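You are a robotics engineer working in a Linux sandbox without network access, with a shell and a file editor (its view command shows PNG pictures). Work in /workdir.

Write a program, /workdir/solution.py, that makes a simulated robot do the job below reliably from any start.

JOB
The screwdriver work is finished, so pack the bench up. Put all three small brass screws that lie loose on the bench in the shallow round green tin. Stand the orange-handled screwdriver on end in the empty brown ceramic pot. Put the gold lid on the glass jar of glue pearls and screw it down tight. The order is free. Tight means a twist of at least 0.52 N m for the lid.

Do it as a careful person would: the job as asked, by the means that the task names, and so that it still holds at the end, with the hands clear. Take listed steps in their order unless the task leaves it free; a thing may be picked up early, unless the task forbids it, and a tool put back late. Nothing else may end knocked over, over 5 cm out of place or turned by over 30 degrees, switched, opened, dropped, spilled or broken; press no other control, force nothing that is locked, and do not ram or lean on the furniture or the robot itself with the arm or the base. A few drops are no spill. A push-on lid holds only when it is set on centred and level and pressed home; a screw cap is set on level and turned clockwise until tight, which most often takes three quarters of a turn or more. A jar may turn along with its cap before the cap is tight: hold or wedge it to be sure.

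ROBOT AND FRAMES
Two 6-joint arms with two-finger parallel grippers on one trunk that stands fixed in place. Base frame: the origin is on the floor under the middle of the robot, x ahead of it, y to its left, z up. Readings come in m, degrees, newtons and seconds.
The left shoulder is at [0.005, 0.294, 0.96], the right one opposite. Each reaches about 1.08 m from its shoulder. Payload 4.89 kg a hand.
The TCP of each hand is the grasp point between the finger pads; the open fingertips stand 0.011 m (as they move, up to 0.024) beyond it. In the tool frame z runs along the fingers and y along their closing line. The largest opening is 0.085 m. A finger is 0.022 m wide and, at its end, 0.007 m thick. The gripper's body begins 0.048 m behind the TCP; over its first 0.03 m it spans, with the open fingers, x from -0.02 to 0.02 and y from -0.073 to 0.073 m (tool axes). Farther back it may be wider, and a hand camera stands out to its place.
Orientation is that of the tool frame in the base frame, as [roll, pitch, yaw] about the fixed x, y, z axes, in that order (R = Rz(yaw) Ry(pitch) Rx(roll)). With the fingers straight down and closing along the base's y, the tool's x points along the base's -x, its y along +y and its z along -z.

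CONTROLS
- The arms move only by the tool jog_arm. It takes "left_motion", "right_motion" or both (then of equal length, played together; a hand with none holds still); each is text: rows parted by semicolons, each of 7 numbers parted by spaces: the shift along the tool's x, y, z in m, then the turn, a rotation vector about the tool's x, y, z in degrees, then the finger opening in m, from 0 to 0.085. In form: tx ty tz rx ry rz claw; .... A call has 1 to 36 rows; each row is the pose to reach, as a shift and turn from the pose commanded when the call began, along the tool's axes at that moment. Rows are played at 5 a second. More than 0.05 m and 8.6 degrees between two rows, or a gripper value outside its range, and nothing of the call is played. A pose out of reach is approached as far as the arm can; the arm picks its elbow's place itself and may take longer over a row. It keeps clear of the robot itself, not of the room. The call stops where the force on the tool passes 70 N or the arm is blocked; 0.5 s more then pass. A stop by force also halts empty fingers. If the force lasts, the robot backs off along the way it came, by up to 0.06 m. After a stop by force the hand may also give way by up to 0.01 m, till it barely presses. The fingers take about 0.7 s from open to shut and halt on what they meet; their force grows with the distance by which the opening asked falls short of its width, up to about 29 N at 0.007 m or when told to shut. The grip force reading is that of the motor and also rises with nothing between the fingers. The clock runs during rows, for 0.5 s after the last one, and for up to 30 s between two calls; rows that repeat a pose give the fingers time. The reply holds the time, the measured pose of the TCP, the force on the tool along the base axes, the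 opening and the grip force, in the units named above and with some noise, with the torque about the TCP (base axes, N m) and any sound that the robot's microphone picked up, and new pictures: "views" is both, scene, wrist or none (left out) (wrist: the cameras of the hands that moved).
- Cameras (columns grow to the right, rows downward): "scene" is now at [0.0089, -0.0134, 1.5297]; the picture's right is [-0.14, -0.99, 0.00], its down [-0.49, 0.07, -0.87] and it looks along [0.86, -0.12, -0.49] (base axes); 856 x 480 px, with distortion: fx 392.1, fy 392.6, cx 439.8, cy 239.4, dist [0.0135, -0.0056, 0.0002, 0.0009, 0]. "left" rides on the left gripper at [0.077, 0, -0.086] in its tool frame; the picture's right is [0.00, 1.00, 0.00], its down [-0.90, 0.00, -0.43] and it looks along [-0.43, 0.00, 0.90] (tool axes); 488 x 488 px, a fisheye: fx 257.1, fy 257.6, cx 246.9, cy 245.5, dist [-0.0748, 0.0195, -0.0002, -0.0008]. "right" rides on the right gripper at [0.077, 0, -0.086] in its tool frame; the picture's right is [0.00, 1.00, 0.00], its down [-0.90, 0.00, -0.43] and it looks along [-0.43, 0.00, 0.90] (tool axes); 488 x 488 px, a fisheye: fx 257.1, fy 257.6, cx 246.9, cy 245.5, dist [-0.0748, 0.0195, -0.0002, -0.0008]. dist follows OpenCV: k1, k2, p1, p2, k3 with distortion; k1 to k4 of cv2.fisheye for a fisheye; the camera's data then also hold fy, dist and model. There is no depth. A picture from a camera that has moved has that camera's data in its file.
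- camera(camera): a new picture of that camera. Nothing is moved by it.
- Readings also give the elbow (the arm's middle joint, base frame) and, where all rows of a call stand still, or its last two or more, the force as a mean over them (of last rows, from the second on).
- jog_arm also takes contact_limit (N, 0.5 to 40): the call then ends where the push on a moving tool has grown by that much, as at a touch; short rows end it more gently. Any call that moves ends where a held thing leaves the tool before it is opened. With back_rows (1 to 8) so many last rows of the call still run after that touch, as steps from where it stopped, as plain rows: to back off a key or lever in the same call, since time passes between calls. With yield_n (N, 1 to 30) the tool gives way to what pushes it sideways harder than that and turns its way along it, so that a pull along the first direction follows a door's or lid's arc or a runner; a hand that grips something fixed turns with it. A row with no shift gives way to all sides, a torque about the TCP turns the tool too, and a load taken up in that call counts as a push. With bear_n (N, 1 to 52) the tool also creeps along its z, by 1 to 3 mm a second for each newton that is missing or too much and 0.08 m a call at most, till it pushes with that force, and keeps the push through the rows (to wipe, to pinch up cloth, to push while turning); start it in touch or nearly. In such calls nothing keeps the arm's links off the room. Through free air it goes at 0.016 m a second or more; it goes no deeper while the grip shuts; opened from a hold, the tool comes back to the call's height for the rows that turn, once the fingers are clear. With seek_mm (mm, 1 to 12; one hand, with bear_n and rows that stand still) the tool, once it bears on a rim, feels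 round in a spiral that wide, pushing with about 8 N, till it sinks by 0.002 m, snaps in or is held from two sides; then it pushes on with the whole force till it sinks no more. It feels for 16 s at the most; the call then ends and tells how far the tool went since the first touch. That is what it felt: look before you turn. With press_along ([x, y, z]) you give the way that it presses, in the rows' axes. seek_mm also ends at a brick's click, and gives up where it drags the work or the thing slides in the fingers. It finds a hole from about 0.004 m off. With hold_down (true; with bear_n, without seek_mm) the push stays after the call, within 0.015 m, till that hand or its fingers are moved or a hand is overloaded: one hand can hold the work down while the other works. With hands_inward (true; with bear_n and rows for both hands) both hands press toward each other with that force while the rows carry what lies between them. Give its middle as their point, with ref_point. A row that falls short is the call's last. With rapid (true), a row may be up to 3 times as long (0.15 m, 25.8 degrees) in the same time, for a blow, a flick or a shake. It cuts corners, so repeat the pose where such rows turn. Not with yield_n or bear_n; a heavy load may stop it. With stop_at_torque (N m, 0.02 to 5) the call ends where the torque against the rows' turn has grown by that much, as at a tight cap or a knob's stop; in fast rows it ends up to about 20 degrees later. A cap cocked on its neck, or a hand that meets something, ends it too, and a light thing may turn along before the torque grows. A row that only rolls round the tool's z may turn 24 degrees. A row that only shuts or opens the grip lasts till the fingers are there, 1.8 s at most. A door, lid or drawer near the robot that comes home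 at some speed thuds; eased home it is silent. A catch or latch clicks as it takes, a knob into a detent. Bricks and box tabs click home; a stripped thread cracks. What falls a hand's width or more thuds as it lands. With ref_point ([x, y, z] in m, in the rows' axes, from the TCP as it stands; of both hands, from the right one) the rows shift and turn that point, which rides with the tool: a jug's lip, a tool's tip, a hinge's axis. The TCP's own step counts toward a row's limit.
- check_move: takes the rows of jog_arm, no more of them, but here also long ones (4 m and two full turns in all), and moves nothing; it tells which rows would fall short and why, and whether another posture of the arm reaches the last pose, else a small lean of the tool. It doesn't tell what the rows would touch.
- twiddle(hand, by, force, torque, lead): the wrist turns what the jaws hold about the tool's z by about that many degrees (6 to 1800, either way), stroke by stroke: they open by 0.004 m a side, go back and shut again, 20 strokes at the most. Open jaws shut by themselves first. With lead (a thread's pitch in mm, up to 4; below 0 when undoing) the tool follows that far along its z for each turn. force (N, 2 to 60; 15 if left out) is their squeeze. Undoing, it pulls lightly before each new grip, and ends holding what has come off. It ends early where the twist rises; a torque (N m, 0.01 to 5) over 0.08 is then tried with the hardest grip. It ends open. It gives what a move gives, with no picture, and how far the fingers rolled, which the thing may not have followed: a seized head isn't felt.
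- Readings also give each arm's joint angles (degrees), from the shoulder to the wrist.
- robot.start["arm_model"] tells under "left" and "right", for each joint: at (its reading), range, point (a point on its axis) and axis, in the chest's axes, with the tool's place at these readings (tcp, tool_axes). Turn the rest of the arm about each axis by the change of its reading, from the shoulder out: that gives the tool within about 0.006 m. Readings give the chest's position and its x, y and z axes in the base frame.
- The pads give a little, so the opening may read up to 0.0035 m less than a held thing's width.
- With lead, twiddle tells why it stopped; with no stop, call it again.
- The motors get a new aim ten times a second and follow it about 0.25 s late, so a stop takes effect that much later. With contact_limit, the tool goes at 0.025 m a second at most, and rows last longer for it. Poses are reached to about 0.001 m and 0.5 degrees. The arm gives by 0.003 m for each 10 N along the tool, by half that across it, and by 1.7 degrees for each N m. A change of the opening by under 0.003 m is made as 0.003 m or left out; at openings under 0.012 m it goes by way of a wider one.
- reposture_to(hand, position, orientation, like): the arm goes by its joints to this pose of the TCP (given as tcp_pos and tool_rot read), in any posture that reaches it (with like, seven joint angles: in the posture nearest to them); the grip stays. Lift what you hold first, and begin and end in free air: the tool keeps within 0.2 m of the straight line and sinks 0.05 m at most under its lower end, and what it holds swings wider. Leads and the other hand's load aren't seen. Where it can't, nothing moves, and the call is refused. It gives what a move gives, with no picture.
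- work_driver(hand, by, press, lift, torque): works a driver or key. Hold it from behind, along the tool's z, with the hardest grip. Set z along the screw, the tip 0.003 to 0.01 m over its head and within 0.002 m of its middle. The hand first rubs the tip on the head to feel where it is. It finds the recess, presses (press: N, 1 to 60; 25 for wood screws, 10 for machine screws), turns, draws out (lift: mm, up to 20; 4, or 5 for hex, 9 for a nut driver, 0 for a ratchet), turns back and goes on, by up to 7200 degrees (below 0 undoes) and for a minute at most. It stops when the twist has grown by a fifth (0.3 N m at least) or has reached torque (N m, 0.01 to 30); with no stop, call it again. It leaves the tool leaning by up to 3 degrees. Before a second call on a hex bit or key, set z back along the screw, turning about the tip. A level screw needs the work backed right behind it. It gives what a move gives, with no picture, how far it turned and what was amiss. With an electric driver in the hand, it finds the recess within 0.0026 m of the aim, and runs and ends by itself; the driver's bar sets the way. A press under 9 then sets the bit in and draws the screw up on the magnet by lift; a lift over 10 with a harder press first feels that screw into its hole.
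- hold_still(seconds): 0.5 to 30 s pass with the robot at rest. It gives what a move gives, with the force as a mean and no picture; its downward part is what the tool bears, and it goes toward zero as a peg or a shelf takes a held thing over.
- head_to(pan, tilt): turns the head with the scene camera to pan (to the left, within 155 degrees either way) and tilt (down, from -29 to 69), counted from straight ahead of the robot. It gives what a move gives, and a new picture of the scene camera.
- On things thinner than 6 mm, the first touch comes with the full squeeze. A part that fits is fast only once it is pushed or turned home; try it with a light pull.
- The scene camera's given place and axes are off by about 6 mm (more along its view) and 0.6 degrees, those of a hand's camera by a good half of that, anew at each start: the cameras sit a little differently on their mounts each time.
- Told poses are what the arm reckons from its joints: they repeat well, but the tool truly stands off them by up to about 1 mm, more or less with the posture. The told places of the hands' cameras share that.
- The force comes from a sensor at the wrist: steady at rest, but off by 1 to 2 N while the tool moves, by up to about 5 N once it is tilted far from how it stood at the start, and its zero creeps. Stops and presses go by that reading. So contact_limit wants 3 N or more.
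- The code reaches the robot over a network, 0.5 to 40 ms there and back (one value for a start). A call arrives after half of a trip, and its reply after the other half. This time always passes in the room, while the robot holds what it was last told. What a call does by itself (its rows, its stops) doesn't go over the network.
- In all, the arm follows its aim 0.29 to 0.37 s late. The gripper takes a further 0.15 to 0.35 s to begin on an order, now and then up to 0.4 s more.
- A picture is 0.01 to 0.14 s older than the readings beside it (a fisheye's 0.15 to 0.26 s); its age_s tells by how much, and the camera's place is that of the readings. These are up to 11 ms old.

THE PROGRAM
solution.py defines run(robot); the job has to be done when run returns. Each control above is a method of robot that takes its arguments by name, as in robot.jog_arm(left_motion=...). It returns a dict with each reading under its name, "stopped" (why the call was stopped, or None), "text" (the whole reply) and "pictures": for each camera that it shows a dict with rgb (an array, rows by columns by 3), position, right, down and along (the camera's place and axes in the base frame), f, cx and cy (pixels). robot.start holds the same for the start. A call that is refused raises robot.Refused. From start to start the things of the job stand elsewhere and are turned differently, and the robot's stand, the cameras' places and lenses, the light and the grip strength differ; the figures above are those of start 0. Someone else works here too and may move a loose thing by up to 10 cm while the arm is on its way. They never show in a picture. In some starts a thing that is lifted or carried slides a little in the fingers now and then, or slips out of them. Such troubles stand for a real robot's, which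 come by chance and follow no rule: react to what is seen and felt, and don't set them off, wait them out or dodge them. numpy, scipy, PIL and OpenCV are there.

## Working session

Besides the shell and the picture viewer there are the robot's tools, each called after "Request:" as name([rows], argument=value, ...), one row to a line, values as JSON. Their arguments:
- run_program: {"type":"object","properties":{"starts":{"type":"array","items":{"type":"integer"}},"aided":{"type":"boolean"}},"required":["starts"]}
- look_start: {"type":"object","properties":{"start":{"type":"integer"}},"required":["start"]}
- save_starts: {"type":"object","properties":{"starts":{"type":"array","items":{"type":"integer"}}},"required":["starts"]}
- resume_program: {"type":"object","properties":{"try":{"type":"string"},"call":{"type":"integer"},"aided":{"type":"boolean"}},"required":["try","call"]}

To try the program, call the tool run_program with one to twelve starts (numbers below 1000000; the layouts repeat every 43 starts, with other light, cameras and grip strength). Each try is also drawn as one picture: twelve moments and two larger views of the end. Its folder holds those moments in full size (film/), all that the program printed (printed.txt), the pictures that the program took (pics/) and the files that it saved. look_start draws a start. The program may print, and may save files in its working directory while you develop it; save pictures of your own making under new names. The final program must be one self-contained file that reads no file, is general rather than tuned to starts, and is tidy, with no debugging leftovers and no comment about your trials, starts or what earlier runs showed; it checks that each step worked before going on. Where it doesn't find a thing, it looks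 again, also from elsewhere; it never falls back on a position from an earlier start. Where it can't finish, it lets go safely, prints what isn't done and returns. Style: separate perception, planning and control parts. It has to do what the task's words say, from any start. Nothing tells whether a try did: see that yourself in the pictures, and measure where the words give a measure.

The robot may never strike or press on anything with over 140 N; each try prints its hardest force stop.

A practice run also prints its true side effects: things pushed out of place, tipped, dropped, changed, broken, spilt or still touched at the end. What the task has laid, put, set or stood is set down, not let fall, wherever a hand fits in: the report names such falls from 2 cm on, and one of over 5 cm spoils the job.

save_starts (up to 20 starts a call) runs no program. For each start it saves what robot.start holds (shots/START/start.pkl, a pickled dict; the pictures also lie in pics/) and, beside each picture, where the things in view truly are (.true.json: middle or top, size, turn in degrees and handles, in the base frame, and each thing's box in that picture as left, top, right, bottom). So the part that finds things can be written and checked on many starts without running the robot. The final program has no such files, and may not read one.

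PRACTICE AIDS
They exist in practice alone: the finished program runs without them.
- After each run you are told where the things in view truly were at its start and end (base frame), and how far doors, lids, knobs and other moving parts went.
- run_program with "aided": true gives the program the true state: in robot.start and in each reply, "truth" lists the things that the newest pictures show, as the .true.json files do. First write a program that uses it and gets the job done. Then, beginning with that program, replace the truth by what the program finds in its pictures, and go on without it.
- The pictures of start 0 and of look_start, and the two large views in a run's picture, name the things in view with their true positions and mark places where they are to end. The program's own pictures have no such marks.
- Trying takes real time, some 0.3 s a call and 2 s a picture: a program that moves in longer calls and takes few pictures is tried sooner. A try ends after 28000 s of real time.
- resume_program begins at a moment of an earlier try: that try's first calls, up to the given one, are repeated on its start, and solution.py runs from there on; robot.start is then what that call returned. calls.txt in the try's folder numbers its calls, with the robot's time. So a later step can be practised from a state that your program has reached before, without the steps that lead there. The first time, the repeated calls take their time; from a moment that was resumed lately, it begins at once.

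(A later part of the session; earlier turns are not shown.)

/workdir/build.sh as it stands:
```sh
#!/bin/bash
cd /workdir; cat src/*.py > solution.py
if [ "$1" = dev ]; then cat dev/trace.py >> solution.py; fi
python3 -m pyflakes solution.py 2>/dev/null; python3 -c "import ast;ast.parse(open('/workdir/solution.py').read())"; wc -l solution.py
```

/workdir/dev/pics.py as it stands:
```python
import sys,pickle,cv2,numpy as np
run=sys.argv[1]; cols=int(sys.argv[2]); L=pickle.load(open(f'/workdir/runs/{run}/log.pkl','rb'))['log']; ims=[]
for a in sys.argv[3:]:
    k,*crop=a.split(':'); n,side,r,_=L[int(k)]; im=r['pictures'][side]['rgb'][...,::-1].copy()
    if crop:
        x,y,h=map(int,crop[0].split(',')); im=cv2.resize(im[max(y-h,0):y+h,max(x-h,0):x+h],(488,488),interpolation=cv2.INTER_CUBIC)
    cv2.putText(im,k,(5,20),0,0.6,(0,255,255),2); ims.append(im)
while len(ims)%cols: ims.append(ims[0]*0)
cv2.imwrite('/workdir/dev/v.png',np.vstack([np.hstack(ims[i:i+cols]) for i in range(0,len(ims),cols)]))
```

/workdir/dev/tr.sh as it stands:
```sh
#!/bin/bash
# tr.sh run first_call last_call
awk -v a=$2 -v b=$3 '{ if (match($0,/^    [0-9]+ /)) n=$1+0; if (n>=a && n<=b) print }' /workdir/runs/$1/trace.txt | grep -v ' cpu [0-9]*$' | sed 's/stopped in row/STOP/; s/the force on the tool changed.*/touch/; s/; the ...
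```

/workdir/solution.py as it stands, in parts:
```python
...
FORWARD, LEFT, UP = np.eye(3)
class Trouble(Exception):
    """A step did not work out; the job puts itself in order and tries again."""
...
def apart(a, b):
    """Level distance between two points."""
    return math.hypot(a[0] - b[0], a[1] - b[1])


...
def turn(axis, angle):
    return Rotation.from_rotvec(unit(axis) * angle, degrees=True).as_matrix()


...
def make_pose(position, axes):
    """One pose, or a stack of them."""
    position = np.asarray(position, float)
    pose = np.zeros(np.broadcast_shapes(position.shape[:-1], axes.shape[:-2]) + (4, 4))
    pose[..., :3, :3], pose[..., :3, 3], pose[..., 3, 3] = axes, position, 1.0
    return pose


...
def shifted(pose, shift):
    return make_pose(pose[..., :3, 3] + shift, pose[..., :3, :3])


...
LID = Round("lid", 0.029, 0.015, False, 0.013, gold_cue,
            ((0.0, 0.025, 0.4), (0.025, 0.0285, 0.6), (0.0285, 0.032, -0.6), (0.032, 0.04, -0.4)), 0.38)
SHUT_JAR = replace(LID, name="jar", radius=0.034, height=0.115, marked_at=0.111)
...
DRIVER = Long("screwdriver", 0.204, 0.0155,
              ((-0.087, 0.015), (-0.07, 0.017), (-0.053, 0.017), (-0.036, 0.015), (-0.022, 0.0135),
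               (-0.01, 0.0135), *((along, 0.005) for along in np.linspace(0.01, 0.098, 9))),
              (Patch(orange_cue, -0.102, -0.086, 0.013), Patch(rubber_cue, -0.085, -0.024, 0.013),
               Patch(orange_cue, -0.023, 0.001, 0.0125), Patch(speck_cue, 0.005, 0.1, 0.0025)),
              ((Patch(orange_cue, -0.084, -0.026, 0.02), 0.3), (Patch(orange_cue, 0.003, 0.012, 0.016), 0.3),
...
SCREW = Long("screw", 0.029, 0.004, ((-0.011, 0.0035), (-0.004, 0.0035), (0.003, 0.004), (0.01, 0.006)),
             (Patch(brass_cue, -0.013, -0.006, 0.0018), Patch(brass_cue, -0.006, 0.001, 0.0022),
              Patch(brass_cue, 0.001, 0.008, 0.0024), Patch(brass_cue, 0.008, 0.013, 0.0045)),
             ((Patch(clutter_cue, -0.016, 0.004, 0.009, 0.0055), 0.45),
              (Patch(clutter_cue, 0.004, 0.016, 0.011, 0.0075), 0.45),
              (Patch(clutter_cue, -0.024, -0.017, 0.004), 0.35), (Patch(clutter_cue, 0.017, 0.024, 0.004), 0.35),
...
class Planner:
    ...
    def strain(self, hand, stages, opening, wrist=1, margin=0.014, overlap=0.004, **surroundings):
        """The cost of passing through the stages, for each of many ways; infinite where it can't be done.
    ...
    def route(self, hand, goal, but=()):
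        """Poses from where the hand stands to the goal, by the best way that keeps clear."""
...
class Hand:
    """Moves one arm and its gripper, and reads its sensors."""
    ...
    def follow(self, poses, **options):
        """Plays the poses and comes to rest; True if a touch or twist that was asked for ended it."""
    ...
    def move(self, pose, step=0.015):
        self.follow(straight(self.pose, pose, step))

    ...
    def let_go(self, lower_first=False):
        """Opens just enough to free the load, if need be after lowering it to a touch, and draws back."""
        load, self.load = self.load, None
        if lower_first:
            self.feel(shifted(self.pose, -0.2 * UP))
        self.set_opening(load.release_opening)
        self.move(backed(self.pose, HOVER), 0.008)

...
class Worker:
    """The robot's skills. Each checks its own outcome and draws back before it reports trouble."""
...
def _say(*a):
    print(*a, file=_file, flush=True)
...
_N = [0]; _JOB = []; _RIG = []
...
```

```bash
cd /workdir && cat > dev/fault.py <<'E'

# ---- experiment: self-made faults, to exercise the recoveries
_FAULTS = {(0.898, -0.501): ['takeoff'], (0.744, -0.464): ['shifted'], (0.764, -0.442): ['seat', 'jarlower'],
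           (0.792, -0.357): ['dropdriver', 'stand'], (0.828, -0.293): ['hold', 'missed'], (0.872, -0.534): ['droplid', 'loose']}
_armed = []
def _fire(name):
    if name in _armed:
        _armed.remove(name); print('FAULT', name, 'at call', _N[0]); _say('!! FAULT', name, name); return True
_screw_down = Worker.screw_down
def _sd(self, *a):
    global LEAST_TURN, ENOUGH_TWIST
    LEAST_TURN = 400.0 if _fire('takeoff') else 150.0
    ENOUGH_TWIST = 0.6
    if _fire('loose'):
        w = Hand.wrench; Hand.wrench = lambda *a: 0.1
        try: return _screw_down(self, *a)
        finally: Hand.wrench = w
    return _screw_down(self, *a)
Worker.screw_down = _sd
_butt = butt_shows; _nb = [0]
def butt_shows(*a):
    r = _butt(*a)
    if r and _fire('shifted'): return False
    if not r and _fire('missed'): return True
    return r
_seat = Worker.seat_lid
def _sl(hand, pose):
    if _fire('seat'):
        hand.move(shifted(pose, 0.015 * UP)); raise Trouble('forced')
    _seat(hand, pose)
Worker.seat_lid = staticmethod(_sl)
_lower = Worker.lower
def _lw(hand, *a):
    if hand.load.thing.kind is SHUT_JAR and _fire('jarlower'): raise Trouble('forced')
    _lower(hand, *a)
Worker.lower = staticmethod(_lw)
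_take = Worker.take_hold
def _th(self, *a):
    _take(self, *a)
    if _fire('hold'): raise Trouble('forced')
Worker.take_hold = _th
_go = Worker.go
def _g(self, hand, pose, but=()):
    k = hand.load and hand.load.thing.kind
    if (k is DRIVER and _fire('dropdriver')) or (k is LID and _fire('droplid')):
        way = self.planner.route(hand, pose, but); hand.follow(way[:max(1, 2 * len(way) // 3)])
        hand.let_go(); raise Trouble('forced drop')
    if k is SCREW and _fire('stand'):
        # stand the screw on its head beside where it lay
        load = hand.load; s = load.thing
        frames = np.array([make_pose(s.place + 0.0145 * UP - turn(UP, h) @ turn(LEFT, 90.0) @ [0, 0, 0.004], turn(UP, h) @ turn(LEFT, 90.0)) for h in range(0, 360, 10)])
        poses = frames @ np.linalg.inv(load.local)
        c = self.planner.strain(hand, [shifted(poses, 0.01 * UP)], 0.02, but=(s,))
        print('stand costs', c.min())
    _go(self, hand, pose, but)
Worker.go = _g
_run = run
def run(robot):
    tin = [t['centre'] for t in robot.start['truth'] if t['name'] == 'green tin']
    for p, f in _FAULTS.items():
        if tin and apart(tin[0], p) < 0.003: _armed.extend(x for x in f if x != 'stand')
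    print('armed', _armed)
    _run(robot)
E
./build.sh dev; cat dev/fault.py >> solution.py; python3 -m pyflakes solution.py; cp -r src /tmp/src_031
```

```text
2117 solution.py
python3.13: No module named pyflakes
```

Request:
run_program(starts=[50,51,53,54,59,61,43,44,48,64,66,67], aided=true)

```text
start 50: the program ran to its end; ended at 583 s after 201 calls; force stops 0; side effects: none; picture: runs/031_start50/film.png
truly, at the start (base frame, m): spare capstan middle [0.779, -0.361, 0.94], turned 177.0 degrees; green tin middle [0.898, -0.501, 0.945], turned -4.0 degrees; spare capstan middle [0.805, -0.472, 0.94], turned 63.0 degrees; spare capstan middle [0.808, -0.111, 0.94], turned 68.0 degrees; cross screwdriver middle [0.76, 0.01, 0.95], turned -90.0 degrees; brush jar middle [0.78, -0.236, 0.977], turned 82.0 degrees; jar of glue pearls middle [0.844, 0.055, 0.989], turned -6.0 degrees
truly, at the end (base frame, m): spare capstan middle [0.91, -0.511, 0.944], turned 134.0 degrees; green tin middle [0.898, -0.501, 0.945], turned -4.0 degrees; spare capstan middle [0.897, -0.482, 0.944], turned -87.0 degrees; spare capstan middle [0.879, -0.507, 0.944], turned 16.0 degrees; cross screwdriver middle [0.76, 0.01, 0.95], turned -90.0 degrees; brush jar middle [0.78, -0.236, 0.977], turned 82.0 degrees; jar of glue pearls middle [0.819, -0.149, 0.989], turned -4.0 degrees
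truly, parts that move: glue pot switch turns from -14 (shut) to 14 (open) degrees: -14 at the start, -14 to -14 on the way, -14 at the end; kitchen scale tare button slides from 0 (shut) to 2 (open) mm: -0 at the start, -0 to -0 on the way, -0 at the end; jacket thermometer needle turns from 0 (shut) to 270 (open) degrees: 0 at the start, 0 to 0 on the way, 0 at the end
armed ['takeoff']
Trouble: the screw does not show where it was expected.
FAULT takeoff at call 174
Trouble: there is no way to set the lid down there.
Trouble: a pose is out of the left arm's reach.
Trouble: a pose is out of the left arm's reach.
Trouble: a pose is out of the left arm's reach.
Trouble: a pose is out of the left arm's reach.
Trouble: a pose is out of the left arm's reach.
Trouble: a pose is out of the left arm's reach.
Trouble: a pose is out of the left arm's reach.
Trouble: a pose is out of the left arm's reach.
Trouble: a pose is out of the left arm's reach.
Trouble: a pose is out of the left arm's reach.
Trouble: a pose is out of the left arm's reach.
Trouble: a pose is out of the left arm's reach.
Trouble: a pose is out of the left arm's reach.
Trouble: a pose is out of the left arm's reach.
Trouble: a pose is out of the left arm's reach.
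Not done: the jar does not stand in its place with the lid tight.
Not done: the screwdriver does not stand in the pot.
calls 201 time 582.8 cpu 123

start 51: the program ran to its end; ended at 770 s after 271 calls; force stops 0; side effects: none; picture: runs/031_start51/film.png
truly, at the start (base frame, m): spare capstan middle [0.834, -0.08, 0.94], turned -31.0 degrees; green tin middle [0.744, -0.464, 0.945], turned 100.0 degrees; spare capstan middle [0.799, 0.024, 0.94], turned 4.0 degrees; spare capstan middle [0.652, -0.11, 0.94], turned -109.0 degrees; cross screwdriver middle [0.661, 0.135, 0.95], turned -79.0 degrees; brush jar middle [0.68, -0.199, 0.977], turned 137.0 degrees; jar of glue pearls middle [0.797, 0.116, 0.989], turned -98.0 degrees; lid middle [0.77, 0.25, 0.942], turned -90.0 degrees
truly, at the end (base frame, m): green tin middle [0.744, -0.464, 0.945], turned 100.0 degrees; cross screwdriver middle [0.675, -0.182, 1.039], turned 113.0 degrees; brush jar middle [0.68, -0.2, 0.977], turned 137.0 degrees; jar of glue pearls middle [0.801, 0.114, 0.989], turned -100.0 degrees; lid middle [0.801, 0.114, 1.039], turned -22.0 degrees; loose bare key middle [0.905, 0.027, 0.973], turned -90.0 degrees; loose bare key middle [0.938, 0.027, 0.973], turned -90.0 degrees; key cradle middle [0.938, 0.015, 0.951], turned -90.0 degrees; loose bare key middle [0.971, 0.027, 0.973], turned -90.0 degrees; white keytop middle [1.0, -0.3, 0.956], turned -90.0 degrees; key lead middle [1.027, -0.188, 0.944], turned -90.0 degrees; white keytop middle [1.0, -0.335, 0.956], turned -90.0 degrees; key lead middle [1.032, -0.212, 0.944], turned -90.0 degrees; key lead middle [1.045, -0.171, 0.944], turned -90.0 degrees; tin of key leads middle [1.05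, -0.195, 0.945], turned -90.0 degrees; white keytop middle [1.0, -0.37, 0.956], turned -90.0 degrees
truly, parts that move: glue pot switch turns from -14 (shut) to 14 (open) degrees: -14 at the start, -14 to -14 on the way, -14 at the end; kitchen scale tare button slides from 0 (shut) to 2 (open) mm: -0 at the start, -0 to -0 on the way, -0 at the end; jacket thermometer needle turns from 0 (shut) to 270 (open) degrees: 0 at the start, 0 to 0 on the way, 0 at the end
armed ['shifted']
Trouble: the screwdriver slipped in the fingers.
FAULT shifted at call 222
Trouble: the screwdriver has shifted in the fingers.
Trouble: there is no clear way for the right arm.
calls 271 time 769.7 cpu 176

start 53: the program ran to its end; ended at 598 s after 214 calls; force stops 0; side effects: none; picture: runs/031_start53/film.png
truly, at the start (base frame, m): green tin middle [0.764, -0.442, 0.945], turned -167.0 degrees; cross screwdriver middle [0.656, -0.049, 0.95], turned 81.0 degrees; brush jar middle [0.822, -0.163, 0.977], turned 82.0 degrees; jar of glue pearls middle [0.763, 0.333, 0.989], turned -165.0 degrees
truly, at the end (base frame, m): green tin middle [0.764, -0.442, 0.945], turned -167.0 degrees; cross screwdriver middle [0.819, -0.168, 1.04], turned -135.0 degrees; brush jar middle [0.822, -0.164, 0.977], turned 82.0 degrees; jar of glue pearls middle [0.761, 0.335, 0.989], turned -165.0 degrees
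truly, parts that move: glue pot switch turns from -14 (shut) to 14 (open) degrees: -14 at the start, -14 to -14 on the way, -14 at the end; kitchen scale tare button slides from 0 (shut) to 2 (open) mm: -0 at the start, -0 to -0 on the way, -0 at the end; liner thermometer needle turns from 0 (shut) to 270 (open) degrees: 0 at the start, 0 to 0 on the way, 0 at the end; jacket thermometer needle turns from 0 (shut) to 270 (open) degrees: 0 at the start, 0 to 0 on the way, 0 at the end
armed ['seat', 'jarlower']
FAULT seat at call 93
Trouble: forced.
calls 214 time 598.0 cpu 127

start 54: the program ran to its end; ended at 732 s after 258 calls; force stops 0; side effects: none; picture: runs/031_start54/film.png
truly, at the start (base frame, m): green tin middle [0.792, -0.357, 0.945], turned 99.0 degrees; cross screwdriver middle [0.669, 0.018, 0.95], turned 108.0 degrees; brush jar middle [0.784, 0.079, 0.977], turned 12.0 degrees; jar of glue pearls middle [0.779, 0.173, 0.989], turned -3.0 degrees
truly, at the end (base frame, m): green tin middle [0.792, -0.357, 0.945], turned 99.0 degrees; cross screwdriver middle [0.802, 0.075, 1.038], turned -4.0 degrees; brush jar middle [0.784, 0.079, 0.977], turned 12.0 degrees; jar of glue pearls middle [0.779, 0.172, 0.989], turned -4.0 degrees
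truly, parts that move: glue pot switch turns from -14 (shut) to 14 (open) degrees: -14 at the start, -14 to -14 on the way, -14 at the end; kitchen scale tare button slides from 0 (shut) to 2 (open) mm: -0 at the start, -0 to -0 on the way, -0 at the end; liner thermometer needle turns from 0 (shut) to 270 (open) degrees: 0 at the start, 0 to 0 on the way, 0 at the end; jacket thermometer needle turns from 0 (shut) to 270 (open) degrees: 0 at the start, 0 to 0 on the way, 0 at the end
armed ['dropdriver']
FAULT dropdriver at call 171
Trouble: forced drop.
Trouble: the screwdriver slipped in the fingers.
calls 258 time 732.2 cpu 181

start 59: the program ran to its end; ended at 438 s after 201 calls; force stops 0; side effects: none; picture: runs/031_start59/film.png
truly, at the start (base frame, m): spare capstan middle [0.838, 0.01, 0.94], turned 12.0 degrees; green tin middle [0.828, -0.293, 0.945], turned -7.0 degrees; spare capstan middle [0.655, -0.341, 0.94], turned 31.0 degrees; spare capstan middle [0.652, 0.147, 0.94], turned 78.0 degrees; cross screwdriver middle [0.71, 0.11, 0.95], turned -90.0 degrees; brush jar middle [0.786, 0.097, 0.977], turned -68.0 degrees; jar of glue pearls middle [0.79, 0.192, 0.989], turned 90.0 degrees
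truly, at the end (base frame, m): spare capstan middle [0.847, -0.287, 0.943], turned -138.0 degrees; green tin middle [0.828, -0.293, 0.945], turned -7.0 degrees; spare capstan middle [0.811, -0.298, 0.944], turned 33.0 degrees; spare capstan middle [0.813, -0.305, 0.942], turned 10.0 degrees; cross screwdriver middle [0.71, 0.11, 0.95], turned -90.0 degrees; brush jar middle [0.786, 0.097, 0.977], turned -68.0 degrees; jar of glue pearls middle [0.76, -0.031, 0.989], turned 87.0 degrees
truly, parts that move: glue pot switch turns from -14 (shut) to 14 (open) degrees: -14 at the start, -14 to -14 on the way, -14 at the end; kitchen scale tare button slides from 0 (shut) to 2 (open) mm: -0 at the start, -0 to -0 on the way, -0 at the end; jacket thermometer needle turns from 0 (shut) to 270 (open) degrees: 0 at the start, 0 to 0 on the way, 0 at the end
armed ['hold', 'missed']
FAULT hold at call 196
Trouble: forced.
Trouble: a pose is out of the left arm's reach.
Trouble: a pose is out of the left arm's reach.
Trouble: a pose is out of the left arm's reach.
Trouble: a pose is out of the left arm's reach.
Trouble: a pose is out of the left arm's reach.
Trouble: a pose is out of the left arm's reach.
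Trouble: a pose is out of the left arm's reach.
Trouble: a pose is out of the left arm's reach.
Trouble: a pose is out of the left arm's reach.
Trouble: a pose is out of the left arm's reach.
Trouble: a pose is out of the left arm's reach.
Trouble: a pose is out of the left arm's reach.
Trouble: a pose is out of the left arm's reach.
Trouble: a pose is out of the left arm's reach.
Trouble: a pose is out of the left arm's reach.
Not done: the jar does not stand in its place with the lid tight.
Not done: the screwdriver does not stand in the pot.
calls 201 time 438.0 cpu 79

start 61: the program ran to its end; ended at 1314 s after 465 calls; force stops 0; side effects: none; picture: runs/031_start61/film.png
truly, at the start (base frame, m): green tin middle [0.872, -0.534, 0.945], turned 76.0 degrees; cross screwdriver middle [0.699, 0.036, 0.95], turned -94.0 degrees; brush jar middle [0.889, -0.24, 0.977], turned 6.0 degrees; jar of glue pearls middle [0.858, 0.017, 0.989], turned 111.0 degrees
truly, at the end (base frame, m): green tin middle [0.872, -0.534, 0.945], turned 76.0 degrees; cross screwdriver middle [0.89, -0.241, 1.04], turned 138.0 degrees; brush jar middle [0.889, -0.24, 0.977], turned 6.0 degrees; jar of glue pearls middle [0.859, 0.018, 0.989], turned 112.0 degrees
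truly, parts that move: kitchen scale tare button slides from 0 (shut) to 2 (open) mm: -0 at the start, -0 to -0 on the way, -0 at the end; jacket thermometer needle turns from 0 (shut) to 270 (open) degrees: 0 at the start, 0 to 0 on the way, 0 at the end; glue pot switch turns from -14 (shut) to 14 (open) degrees: -14 at the start, -14 to -14 on the way, -14 at the end
armed ['droplid', 'loose']
Trouble: the screw slipped in the fingers.
FAULT droplid at call 141
Trouble: forced drop.
FAULT loose at call 257
Trouble: the lid does not get tight.
Trouble: the lid does not run in its thread.
calls 465 time 1313.9 cpu 327

start 43: the program ran to its end; ended at 521 s after 208 calls; force stops 0; side effects: none; picture: runs/031_start43/film.png
truly, at the start (base frame, m): spare capstan middle [0.835, -0.237, 0.94], turned 62.0 degrees; green tin middle [0.701, -0.42, 0.945], turned 171.0 degrees; spare capstan middle [0.661, -0.144, 0.94], turned 124.0 degrees; spare capstan middle [0.71, 0.0, 0.94], turned 156.0 degrees; cross screwdriver middle [0.612, 0.047, 0.95], turned -102.0 degrees; brush jar middle [0.76, 0.089, 0.977], turned 14.0 degrees; jar of glue pearls middle [0.784, 0.188, 0.989], turned -172.0 degrees; lid middle [0.72, 0.3, 0.942], turned -90.0 degrees
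truly, at the end (base frame, m): spare capstan middle [0.694, -0.407, 0.944], turned -59.0 degrees; green tin middle [0.701, -0.42, 0.945], turned 171.0 degrees; spare capstan middle [0.72, -0.413, 0.944], turned -159.0 degrees; cross screwdriver middle [0.755, 0.092, 1.04], turned -180.0 degrees; brush jar middle [0.76, 0.089, 0.977], turned 15.0 degrees; jar of glue pearls middle [0.785, 0.186, 0.989], turned -173.0 degrees; green tape strip middle [0.628, -0.897, 0.99], turned -90.0 degrees
truly, parts that move: kitchen scale tare button slides from 0 (shut) to 2 (open) mm: -0 at the start, -0 to -0 on the way, -0 at the end; glue pot switch turns from -14 (shut) to 14 (open) degrees: -14 at the start, -14 to -14 on the way, -14 at the end; jacket thermometer needle turns from 0 (shut) to 270 (open) degrees: 0 at the start, 0 to 0 on the way, 0 at the end
armed []
calls 208 time 521.5 cpu 87

start 44: the program ran to its end; ended at 466 s after 172 calls; force stops 0; side effects: none; picture: runs/031_start44/film.png
truly, at the start (base frame, m): spare capstan middle [0.835, -0.272, 0.94], turned -132.0 degrees; green tin middle [0.685, -0.308, 0.945], turned 87.0 degrees; spare capstan middle [0.801, -0.399, 0.94], turned -2.0 degrees; spare capstan middle [0.838, 0.038, 0.94], turned -18.0 degrees; cross screwdriver middle [0.713, 0.07, 0.95], turned -71.0 degrees; brush jar middle [0.823, -0.142, 0.977], turned -25.0 degrees; jar of glue pearls middle [0.828, 0.153, 0.989], turned 88.0 degrees
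truly, at the end (base frame, m): spare capstan middle [0.701, -0.302, 0.944], turned -159.0 degrees; green tin middle [0.685, -0.308, 0.945], turned 87.0 degrees; spare capstan middle [0.667, -0.314, 0.944], turned 17.0 degrees; spare capstan middle [0.676, -0.292, 0.944], turned -60.0 degrees; cross screwdriver middle [0.836, -0.149, 1.041], turned -26.0 degrees; brush jar middle [0.823, -0.142, 0.977], turned -25.0 degrees; jar of glue pearls middle [0.828, 0.154, 0.989], turned 89.0 degrees
truly, parts that move: kitchen scale tare button slides from 0 (shut) to 2 (open) mm: -0 at the start, -0 to -0 on the way, -0 at the end; glue pot switch turns from -14 (shut) to 14 (open) degrees: -14 at the start, -14 to -14 on the way, -14 at the end; jacket thermometer needle turns from 0 (shut) to 270 (open) degrees: 0 at the start, 0 to 0 on the way, 0 at the end
armed []
calls 172 time 466.1 cpu 86

start 48: the program ran to its end; ended at 538 s after 197 calls; force stops 0; side effects: none; picture: runs/031_start48/film.png
truly, at the start (base frame, m): green tin middle [0.771, -0.483, 0.945], turned 100.0 degrees; cross screwdriver middle [0.674, 0.063, 0.95], turned 68.0 degrees; brush jar middle [0.825, -0.094, 0.977], turned 23.0 degrees; jar of glue pearls middle [0.802, 0.029, 0.989], turned 53.0 degrees
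truly, at the end (base frame, m): green tin middle [0.775, -0.488, 0.945], turned 99.0 degrees; cross screwdriver middle [0.822, -0.099, 1.04], turned -125.0 degrees; brush jar middle [0.825, -0.094, 0.977], turned 23.0 degrees; jar of glue pearls middle [0.802, 0.027, 0.989], turned 51.0 degrees
truly, parts that move: glue pot switch turns from -14 (shut) to 14 (open) degrees: -14 at the start, -14 to -14 on the way, -14 at the end; kitchen scale tare button slides from 0 (shut) to 2 (open) mm: -0 at the start, -0 to -0 on the way, -0 at the end; jacket thermometer needle turns from 0 (shut) to 270 (open) degrees: 0 at the start, 0 to 0 on the way, 0 at the end
armed []
calls 197 time 538.4 cpu 88

start 64: the program ran to its end; ended at 905 s after 328 calls; force stops 0; side effects: none; picture: runs/031_start64/film.png
truly, at the start (base frame, m): green tin middle [0.808, -0.366, 0.945], turned 152.0 degrees; spare capstan middle [0.657, -0.155, 0.94], turned -176.0 degrees; spare capstan middle [0.786, -0.195, 0.94], turned 80.0 degrees; cross screwdriver middle [0.73, 0.01, 0.95], turned 88.0 degrees; brush jar middle [0.828, -0.115, 0.977], turned -140.0 degrees; jar of glue pearls middle [0.812, 0.104, 0.989], turned -22.0 degrees
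truly, at the end (base frame, m): green tin middle [0.808, -0.366, 0.945], turned 152.0 degrees; spare capstan middle [0.82, -0.351, 0.944], turned -140.0 degrees; spare capstan middle [0.797, -0.379, 0.944], turned 65.0 degrees; cross screwdriver middle [0.824, -0.135, 1.04], turned -97.0 degrees; brush jar middle [0.828, -0.115, 0.977], turned -139.0 degrees; jar of glue pearls middle [0.813, 0.099, 0.989], turned -25.0 degrees
truly, parts that move: kitchen scale tare button slides from 0 (shut) to 2 (open) mm: -0 at the start, -0 to -0 on the way, -0 at the end; liner thermometer needle turns from 0 (shut) to 270 (open) degrees: 0 at the start, 0 to 0 on the way, 0 at the end; glue pot switch turns from -14 (shut) to 14 (open) degrees: -14 at the start, -14 to -14 on the way, -14 at the end; jacket thermometer needle turns from 0 (shut) to 270 (open) degrees: 0 at the start, 0 to 0 on the way, 0 at the end
armed []
Trouble: the screw does not show where it was expected.
Trouble: the left arm fell short by 0.118 m, 172 degrees.
Trouble: the screwdriver slipped in the fingers.
calls 328 time 904.6 cpu 238

start 66: the program ran to its end; ended at 997 s after 343 calls; force stops 0; side effects: none; picture: runs/031_start66/film.png
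truly, at the start (base frame, m): spare capstan middle [0.755, -0.345, 0.94], turned -147.0 degrees; green tin middle [0.802, -0.416, 0.945], turned 93.0 degrees; spare capstan middle [0.664, -0.218, 0.94], turned 157.0 degrees; cross screwdriver middle [0.617, 0.002, 0.95], turned 90.0 degrees; brush jar middle [0.78, 0.057, 0.977], turned 66.0 degrees; jar of glue pearls middle [0.63, 0.261, 0.989], turned 122.0 degrees
truly, at the end (base frame, m): spare capstan middle [0.815, -0.404, 0.944], turned -142.0 degrees; green tin middle [0.802, -0.416, 0.945], turned 93.0 degrees; spare capstan middle [0.789, -0.425, 0.944], turned 37.0 degrees; spare capstan middle [0.819, -0.429, 0.942], turned 103.0 degrees; cross screwdriver middle [0.771, 0.057, 1.04], turned -165.0 degrees; brush jar middle [0.78, 0.057, 0.977], turned 66.0 degrees; jar of glue pearls middle [0.629, 0.261, 0.989], turned 123.0 degrees
truly, parts that move: glue pot switch turns from -14 (shut) to 14 (open) degrees: -14 at the start, -14 to -14 on the way, -14 at the end; kitchen scale tare button slides from 0 (shut) to 2 (open) mm: -0 at the start, -0 to -0 on the way, -0 at the end; jacket thermometer needle turns from 0 (shut) to 270 (open) degrees: 0 at the start, 0 to 0 on the way, 0 at the end; liner thermometer needle turns from 0 (shut) to 270 (open) degrees: 0 at the start, 0 to 0 on the way, 0 at the end
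armed []
Trouble: the jar does not show where it was expected.
Trouble: the jar does not show where it was expected.
Trouble: the jar was not found.
Trouble: the jar does not show where it was expected.
Trouble: the jar does not show where it was expected.
Trouble: the jar does not show where it was expected.
Trouble: the jar does not show where it was expected.
Trouble: the jar was not found.
Not done: the jar does not stand in its place with the lid tight.
calls 343 time 996.5 cpu 428

start 67: the program ran to its end; ended at 663 s after 252 calls; force stops 0; side effects: none; picture: runs/031_start67/film.png
truly, at the start (base frame, m): spare capstan middle [0.773, -0.333, 0.94], turned 161.0 degrees; green tin middle [0.9, -0.46, 0.945], turned 5.0 degrees; spare capstan middle [0.735, -0.171, 0.94], turned -121.0 degrees; spare capstan middle [0.738, -0.272, 0.94], turned 21.0 degrees; cross screwdriver middle [0.721, 0.047, 0.95], turned 96.0 degrees; brush jar middle [0.851, 0.066, 0.977], turned 95.0 degrees; jar of glue pearls middle [0.829, 0.365, 0.989], turned -132.0 degrees; lid middle [0.82, 0.25, 0.942], turned -90.0 degrees
truly, at the end (base frame, m): green tin middle [0.9, -0.46, 0.945], turned 5.0 degrees; cross screwdriver middle [0.846, 0.064, 1.04], turned -154.0 degrees; brush jar middle [0.85, 0.067, 0.977], turned 96.0 degrees; jar of glue pearls middle [0.829, 0.365, 0.989], turned -125.0 degrees
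truly, parts that move: glue pot switch turns from -14 (shut) to 14 (open) degrees: -14 at the start, -14 to -14 on the way, -14 at the end; kitchen scale tare button slides from 0 (shut) to 2 (open) mm: -0 at the start, -0 to -0 on the way, -0 at the end; liner thermometer needle turns from 0 (shut) to 270 (open) degrees: 0 at the start, 0 to 0 on the way, 0 at the end; jacket thermometer needle turns from 0 (shut) to 270 (open) degrees: 0 at the start, 0 to 0 on the way, 0 at the end
armed []
Trouble: the screw slipped in the fingers.
calls 252 time 662.7 cpu 118
```

```bash
cd /workdir; dev/tr.sh 031_start59 190 201 170 | head -30; dev/tr.sh 031_start50 190 201 220 | head -30; grep -n "fell short" runs/031_start64/trace.txt | head -1;  grep -B12 -m1 "fell short" runs/031_start64/trace.txt | cut -c1-260
```

```text
    190 391s l rep 1 hpol (0.5392 0.4518 0.3518 h-159 l-80 r1) w0.0736 [3.6, 2.1, -2.0] g0 Tz -0.21 
    191 396s l jog 20  (0.6825 0.0186 0.0645 h150 l-80 r0) w0.0852 [1.5, 1.8, 0.3] g0 Tz -0.45 
    192 403s r jog 24  (0.7046 0.0204 0.1789 h140 l0 r0) w0.0848 [-0.5, -0.1, -0.2] g0 Tz 0.0 
    193 camera right pic 26
  -> jar (0.7602 -0.0310 h0) fit 0.76 err (-1 -3) z0.054 yaw-89 tilt0
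    194 405s l jog 2  (0.6792 0.0161 0.0664 h150 l-80 r1) w0.0852 [2.2, 2.0, 0.2] g0 Tz -0.55 
    195 411s l jog 29 c (0.7556 -0.0287 0.0511 h148 l-80 r-2) w0.0852 [0.9, 2.1, -0.4] g0 Tz -0.46 
    196 413s l jog 3  (0.7556 -0.0286 0.0512 h148 l-80 r-2) w0.0676 [1.3, 2.2, -0.5] g31 Tz -0.49 
!! FAULT hold hold
    197 415s l jog 3  (0.7556 -0.0286 0.0512 h148 l-80 r-2) w0.0852 [1.2, 2.1, -0.5] g0 Tz -0.47 
    198 418s l jog 13  (0.6789 0.0154 0.0660 h148 l-80 r-2) w0.0852 [2.0, 1.6, -0.1] g0 Tz -0.47 
!! seal_jar forced 
    199 424s r jog 24  (0.4186 -0.6171 0.3164 h0 l0 r0) w0.0848 [0.2, -0.1, -0.1] g0 Tz -0.03 
!! survey a pose is out of the left arm's reach 
!! survey a pose is out of the left arm's reach 
!! survey a pose is out of the left arm's reach 
!! survey a pose is out of the left arm's reach 
!! survey a pose is out of the left arm's reach 
!! survey a pose is out of the left arm's reach 
!! survey a pose is out of the left arm's reach 
!! survey a pose is out of the left arm's reach 
!! survey a pose is out of the left arm's reach 
!! survey a pose is out of the left arm's reach 
!! survey a pose is out of the left arm's reach 
!! survey a pose is out of the left arm's reach 
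!! survey a pose is out of the left arm's reach 
!! survey a pose is out of the left arm's reach 
!! survey a pose is out of the left arm's reach 
    200 434s l jog 20  (0.5397 0.4525 0.3512 h-159 l-80 r1) w0.0852 [2.9, 1.7, -1.8] g0 Tz -0.19 
    201 438s l rep 1 hpol (0.4167 0.6162 0.3201 h0 l0 r0) w0.0852 [-0.1, -0.1, -0.3] g0 Tz -0.02 
    190 523s r jog 30 bs (0.8184 -0.1494 0.1183 h-67 l0 r0) w0.0573 [0.6, 0.7, -0.2] g34 Tz -0.28 STOP 24 (right hand): the torque grew by the amount asked
    191 547s r twi 1 hbftl (0.8175 -0.1489 0.1278 h163 l0 r0) w0.0573 [0.0, 0.1, -1.5] g33 Tz -0.04 fingers rolled: -410.0 strokes: 3 stopped: it has come off its thread and is still held
    192 549s r jog 3  (0.8177 -0.1488 0.1478 h163 l0 r0) w0.0573 [0.1, 0.2, -1.6] g34 Tz -0.03 
!! screw_down there is no way to set the lid down there 
    193 550s l jog 3  (0.8127 -0.1453 0.0503 h141 l-80 r1) w0.0850 [1.3, 1.2, -0.1] g0 Tz -0.4 
    194 554s l jog 13  (0.7451 -0.0884 0.0665 h141 l-80 r1) w0.0850 [0.4, 0.8, 1.0] g0 Tz -0.29 
!! seal_jar there is no way to set the lid down there 
    195 555s r jog 4 c (0.8177 -0.1490 0.1525 h163 l0 r0) w0.0573 [0.0, -0.2, -1.3] g34 Tz -0.02 
    196 558s r jog 18 c (0.8184 -0.1488 0.1219 h163 l0 r0) w0.0573 [0.4, 0.4, -0.1] g34 Tz 0.0 STOP 13 (right hand): touch
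    197 560s r jog 3  (0.8172 -0.1487 0.1218 h163 l0 r0) w0.0733 [-0.1, 0.2, -0.4] g0 Tz -0.01 
    198 562s r jog 9  (0.8175 -0.1486 0.1820 h163 l0 r0) w0.0733 [0.4, 0.1, -1.3] g0 Tz 0.0 
    199 569s r jog 27  (0.4180 -0.6169 0.3195 h0 l0 r0) w0.0733 [0.1, 0.8, -0.6] g0 Tz -0.01 
!! survey a pose is out of the left arm's reach 
!! survey a pose is out of the left arm's reach 
!! survey a pose is out of the left arm's reach 
!! survey a pose is out of the left arm's reach 
!! survey a pose is out of the left arm's reach 
!! survey a pose is out of the left arm's reach 
!! survey a pose is out of the left arm's reach 
!! survey a pose is out of the left arm's reach 
!! survey a pose is out of the left arm's reach 
!! survey a pose is out of the left arm's reach 
!! survey a pose is out of the left arm's reach 
!! survey a pose is out of the left arm's reach 
!! survey a pose is out of the left arm's reach 
!! survey a pose is out of the left arm's reach 
!! survey a pose is out of the left arm's reach 
    200 578s l jog 23  (0.5388 0.4517 0.3526 h-161 l-80 r-2) w0.0850 [-0.6, -0.4, -1.1] g0 Tz -0.06 
    201 583s l rep 1 hpol (0.4166 0.6160 0.3195 h0 l0 r0) w0.0850 [0.4, 0.0, 0.7] g0 Tz -0.04 
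320:!! inspect the left arm fell short by 0.118 m, 172 degrees 
inspect jar cpu 122
    194 478s l jog 23  (0.7650 0.0449 0.1788 h-130 l0 r0) w0.0851 [-0.4, 1.3, -0.1] g0 Tz 0.0 
    195 camera left pic 41
review cpu 123
relocate jar cpu 123
  -> jar (0.8116 0.1011 h0) fit 0.80 err (-0 -3) z0.054 yaw+22 tilt0
    196 480s r jog 2  (0.7188 0.1015 0.0667 h-180 l-80 r0) w0.0851 [-4.8, 0.9, 0.3] g0 Tz -0.11 
    197 486s r jog 29 c (0.8061 0.1006 0.0501 h180 l-80 r0) w0.0851 [-5.8, 0.4, 0.0] g0 Tz -0.02 
    198 488s r jog 3  (0.8059 0.1006 0.0503 h180 l-80 r0) w0.0669 [-5.8, 0.5, -0.1] g41 Tz -0.05 
screw_down jar cpu 123
inspect jar cpu 123
    199 492s l jog 34  (0.7760 0.0693 0.1792 h-92 l0 r0) w0.0851 [-0.3, 0.9, -0.5] g0 Tz 0.01 left hand out of reach, approached as far as the arm can: row 8 (row 8: the arm would meet the other arm; short by 0.006 m and 9.0 degrees)
!! inspect the left arm fell short by 0.118 m, 172 degrees 
```

```bash
cd /workdir && grep -n "^     jar\|relocate jar\|-> jar\|!! relocate\|^find_things" runs/031_start66/trace.txt | cut -c1-130; python3 dev/brief.py 031_start66 | grep -o "call [0-9]* pic [0-9]*"
```

```text
29:find_things cpu 9
33:     jar (0.6281 0.2602 h0) fit 0.53 err (-2 -1) z0.054 yaw-122 tilt0
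164:relocate jar cpu 68
165:  -> jar (0.6277 0.2604 h0) fit 0.76 err (-2 -1) z0.054 yaw-122 tilt0
188:relocate jar cpu 71
189:  -> jar (0.6279 0.2604 h0) fit 0.46 err (-2 -1) z0.054 yaw-122 tilt0
214:relocate jar cpu 73
215:  -> jar (0.6268 0.2596 h0) fit 0.53 err (-2 -1) z0.054 yaw-122 tilt0
224:relocate jar cpu 75
225:!! relocate the jar does not show where it was expected {'screw': [([0.815, -0.404, 0.944], 9), ([0.789, -0.425, 0.944], 9), (
260:find_things cpu 80
264:     jar (0.6263 0.2607 h0) fit 0.44 err (-3 -0) z0.054 yaw-123 tilt0
271:relocate jar cpu 124
272:!! relocate the jar does not show where it was expected {'screw': [([0.815, -0.404, 0.944], 9), ([0.789, -0.425, 0.944], 9), (
302:find_things cpu 129
336:find_things cpu 169
340:     jar (0.9001 0.3205 h0) fit 0.44 err (271 59) z0.054 yaw-123 tilt0
347:relocate jar cpu 202
348:  -> jar (0.9070 0.3125 h0) fit 0.36 err (278 52) z0.054 yaw-123 tilt0
364:relocate jar cpu 203
365:!! relocate the jar does not show where it was expected {'screw': [([0.815, -0.404, 0.944], 9), ([0.789, -0.425, 0.944], 9), (
370:relocate jar cpu 203
371:!! relocate the jar does not show where it was expected {'screw': [([0.815, -0.404, 0.944], 9), ([0.789, -0.425, 0.944], 9), (
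402:find_things cpu 208
406:     jar (0.9016 0.3165 h0) fit 0.42 err (273 56) z0.054 yaw-123 tilt0
453:relocate jar cpu 251
454:!! relocate the jar does not show where it was expected {'screw': [([0.815, -0.404, 0.944], 9), ([0.789, -0.425, 0.944], 9), (
484:find_things cpu 254
500:     jar (0.6261 0.2603 h0) fit 0.47 err (-3 -1) z0.054 yaw-123 tilt0
506:relocate jar cpu 309
507:!! relocate the jar does not show where it was expected {'screw': [([0.815, -0.404, 0.944], 9), ([0.789, -0.425, 0.944], 9), (
537:find_things cpu 313
553:     jar (0.6263 0.2600 h0) fit 0.44 err (-3 -1) z0.054 yaw-123 tilt0
559:relocate jar cpu 371
560:!! relocate the jar does not show where it was expected {'screw': [([0.815, -0.404, 0.944], 9), ([0.789, -0.425, 0.944], 9), (
590:find_things cpu 375
call 124 pic 27
call 126 pic 27
call 156 pic 40
call 182 pic 52
call 213 pic 66
call 215 pic 67
call 261 pic 85
call 289 pic 98
call 317 pic 111
call 343 pic 123
```

```bash
cd /workdir && python3 dev/pics.py 031_start66 3 22 23 24 26 40 98; dev/tr.sh 031_start66 100 127 150 | grep -v "^  -> \[\["
```

```text
    101 264s l jog 15 c (0.6285 0.2601 0.1297 h-140 l0 r0) w0.0576 [-0.6, 0.4, -0.2] g34 Tz 0.0 STOP 4 (left hand): touch
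    102 266s l jog 8 bh (0.6282 0.2605 0.1220 h-140 l0 r0) w0.0576 [-0.6, -0.8, 6.0] g34 Tz 0.02 
    107 272s l jog 2  (0.6282 0.2606 0.1246 h-140 l0 r0) w0.0576 [-0.6, 0.2, -2.2] g34 Tz 0.01 
    112 277s l jog 13 c (0.6281 0.2605 0.1222 h-140 l0 r0) w0.0576 [-0.4, 0.8, 0.4] g34 Tz 0.01 STOP 5 (left hand): touch
    113 279s l jog 3  (0.6281 0.2605 0.1222 h-140 l0 r0) w0.0734 [0.0, 0.8, 0.0] g0 Tz 0.02 
    114 281s l jog 9  (0.6276 0.2604 0.1823 h-140 l0 r0) w0.0734 [-0.2, 0.4, -0.2] g0 Tz 0.0 
  -> right (0.6233 0.2587 0.0516 h-160 l-80 r0) t60/90 cost 0.0
    115 287s l jog 24  (0.4162 0.6148 0.3200 h0 l0 r0) w0.0734 [-0.2, -0.1, -0.2] g0 Tz 0.0 
    116 292s r rep 1 hpol (0.5395 -0.4524 0.3513 h160 l-80 r0) w0.0853 [1.5, 1.8, 0.3] g0 Tz -0.22 
    117 297s r jog 26  (0.5430 0.2295 0.0688 h-161 l-80 r-1) w0.0853 [1.5, 2.3, 0.6] g0 Tz -0.16 
    118 303s l jog 17  (0.7050 0.2609 0.1784 h0 l0 r0) w0.0853 [-0.2, 0.4, 0.2] g0 Tz 0.02 
    119 camera left pic 26
  -> jar (0.6268 0.2596 h0) fit 0.53 err (-2 -1) z0.054 yaw-122 tilt0
    120 305s r jog 2  (0.5390 0.2279 0.0678 h-161 l-80 r-1) w0.0853 [1.4, 2.6, 0.8] g0 Tz -0.2 
    121 311s r jog 29 c (0.6218 0.2577 0.0514 h-158 l-80 r2) w0.0853 [0.8, 1.6, 0.8] g0 Tz -0.11 
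    122 314s r jog 3  (0.6219 0.2576 0.0516 h-159 l-80 r1) w0.0655 [1.0, 1.5, 0.3] g34 Tz -0.11 
    123 316s l jog 4  (0.7040 0.2599 0.1799 h0 l0 r0) w0.0853 [0.2, 0.8, 0.1] g0 Tz 0.01 
    124 camera left pic 27
!! relocate the jar does not show where it was expected {'screw': [([0.815, -0.404, 0.944], 9), ([0.789, -0.425, 0.944], 9), ([0.819, -0.429, 0.942], 
!! inspect the jar does not show where it was expected 
!! screw_down the jar does not show where it was expected 
    125 318s r jog 3  (0.6219 0.2576 0.0515 h-159 l-80 r1) w0.0853 [0.9, 1.6, 0.4] g0 Tz -0.1 
    126 321s r jog 13  (0.5392 0.2276 0.0667 h-159 l-80 r1) w0.0853 [1.4, 2.1, 0.6] g0 Tz -0.16 
!! seal_jar the jar does not show where it was expected 
    127 327s r jog 26  (0.5415 -0.4519 0.3533 h160 l-80 r0) w0.0853 [0.8, 2.1, -0.5] g0 Tz -0.23 
```

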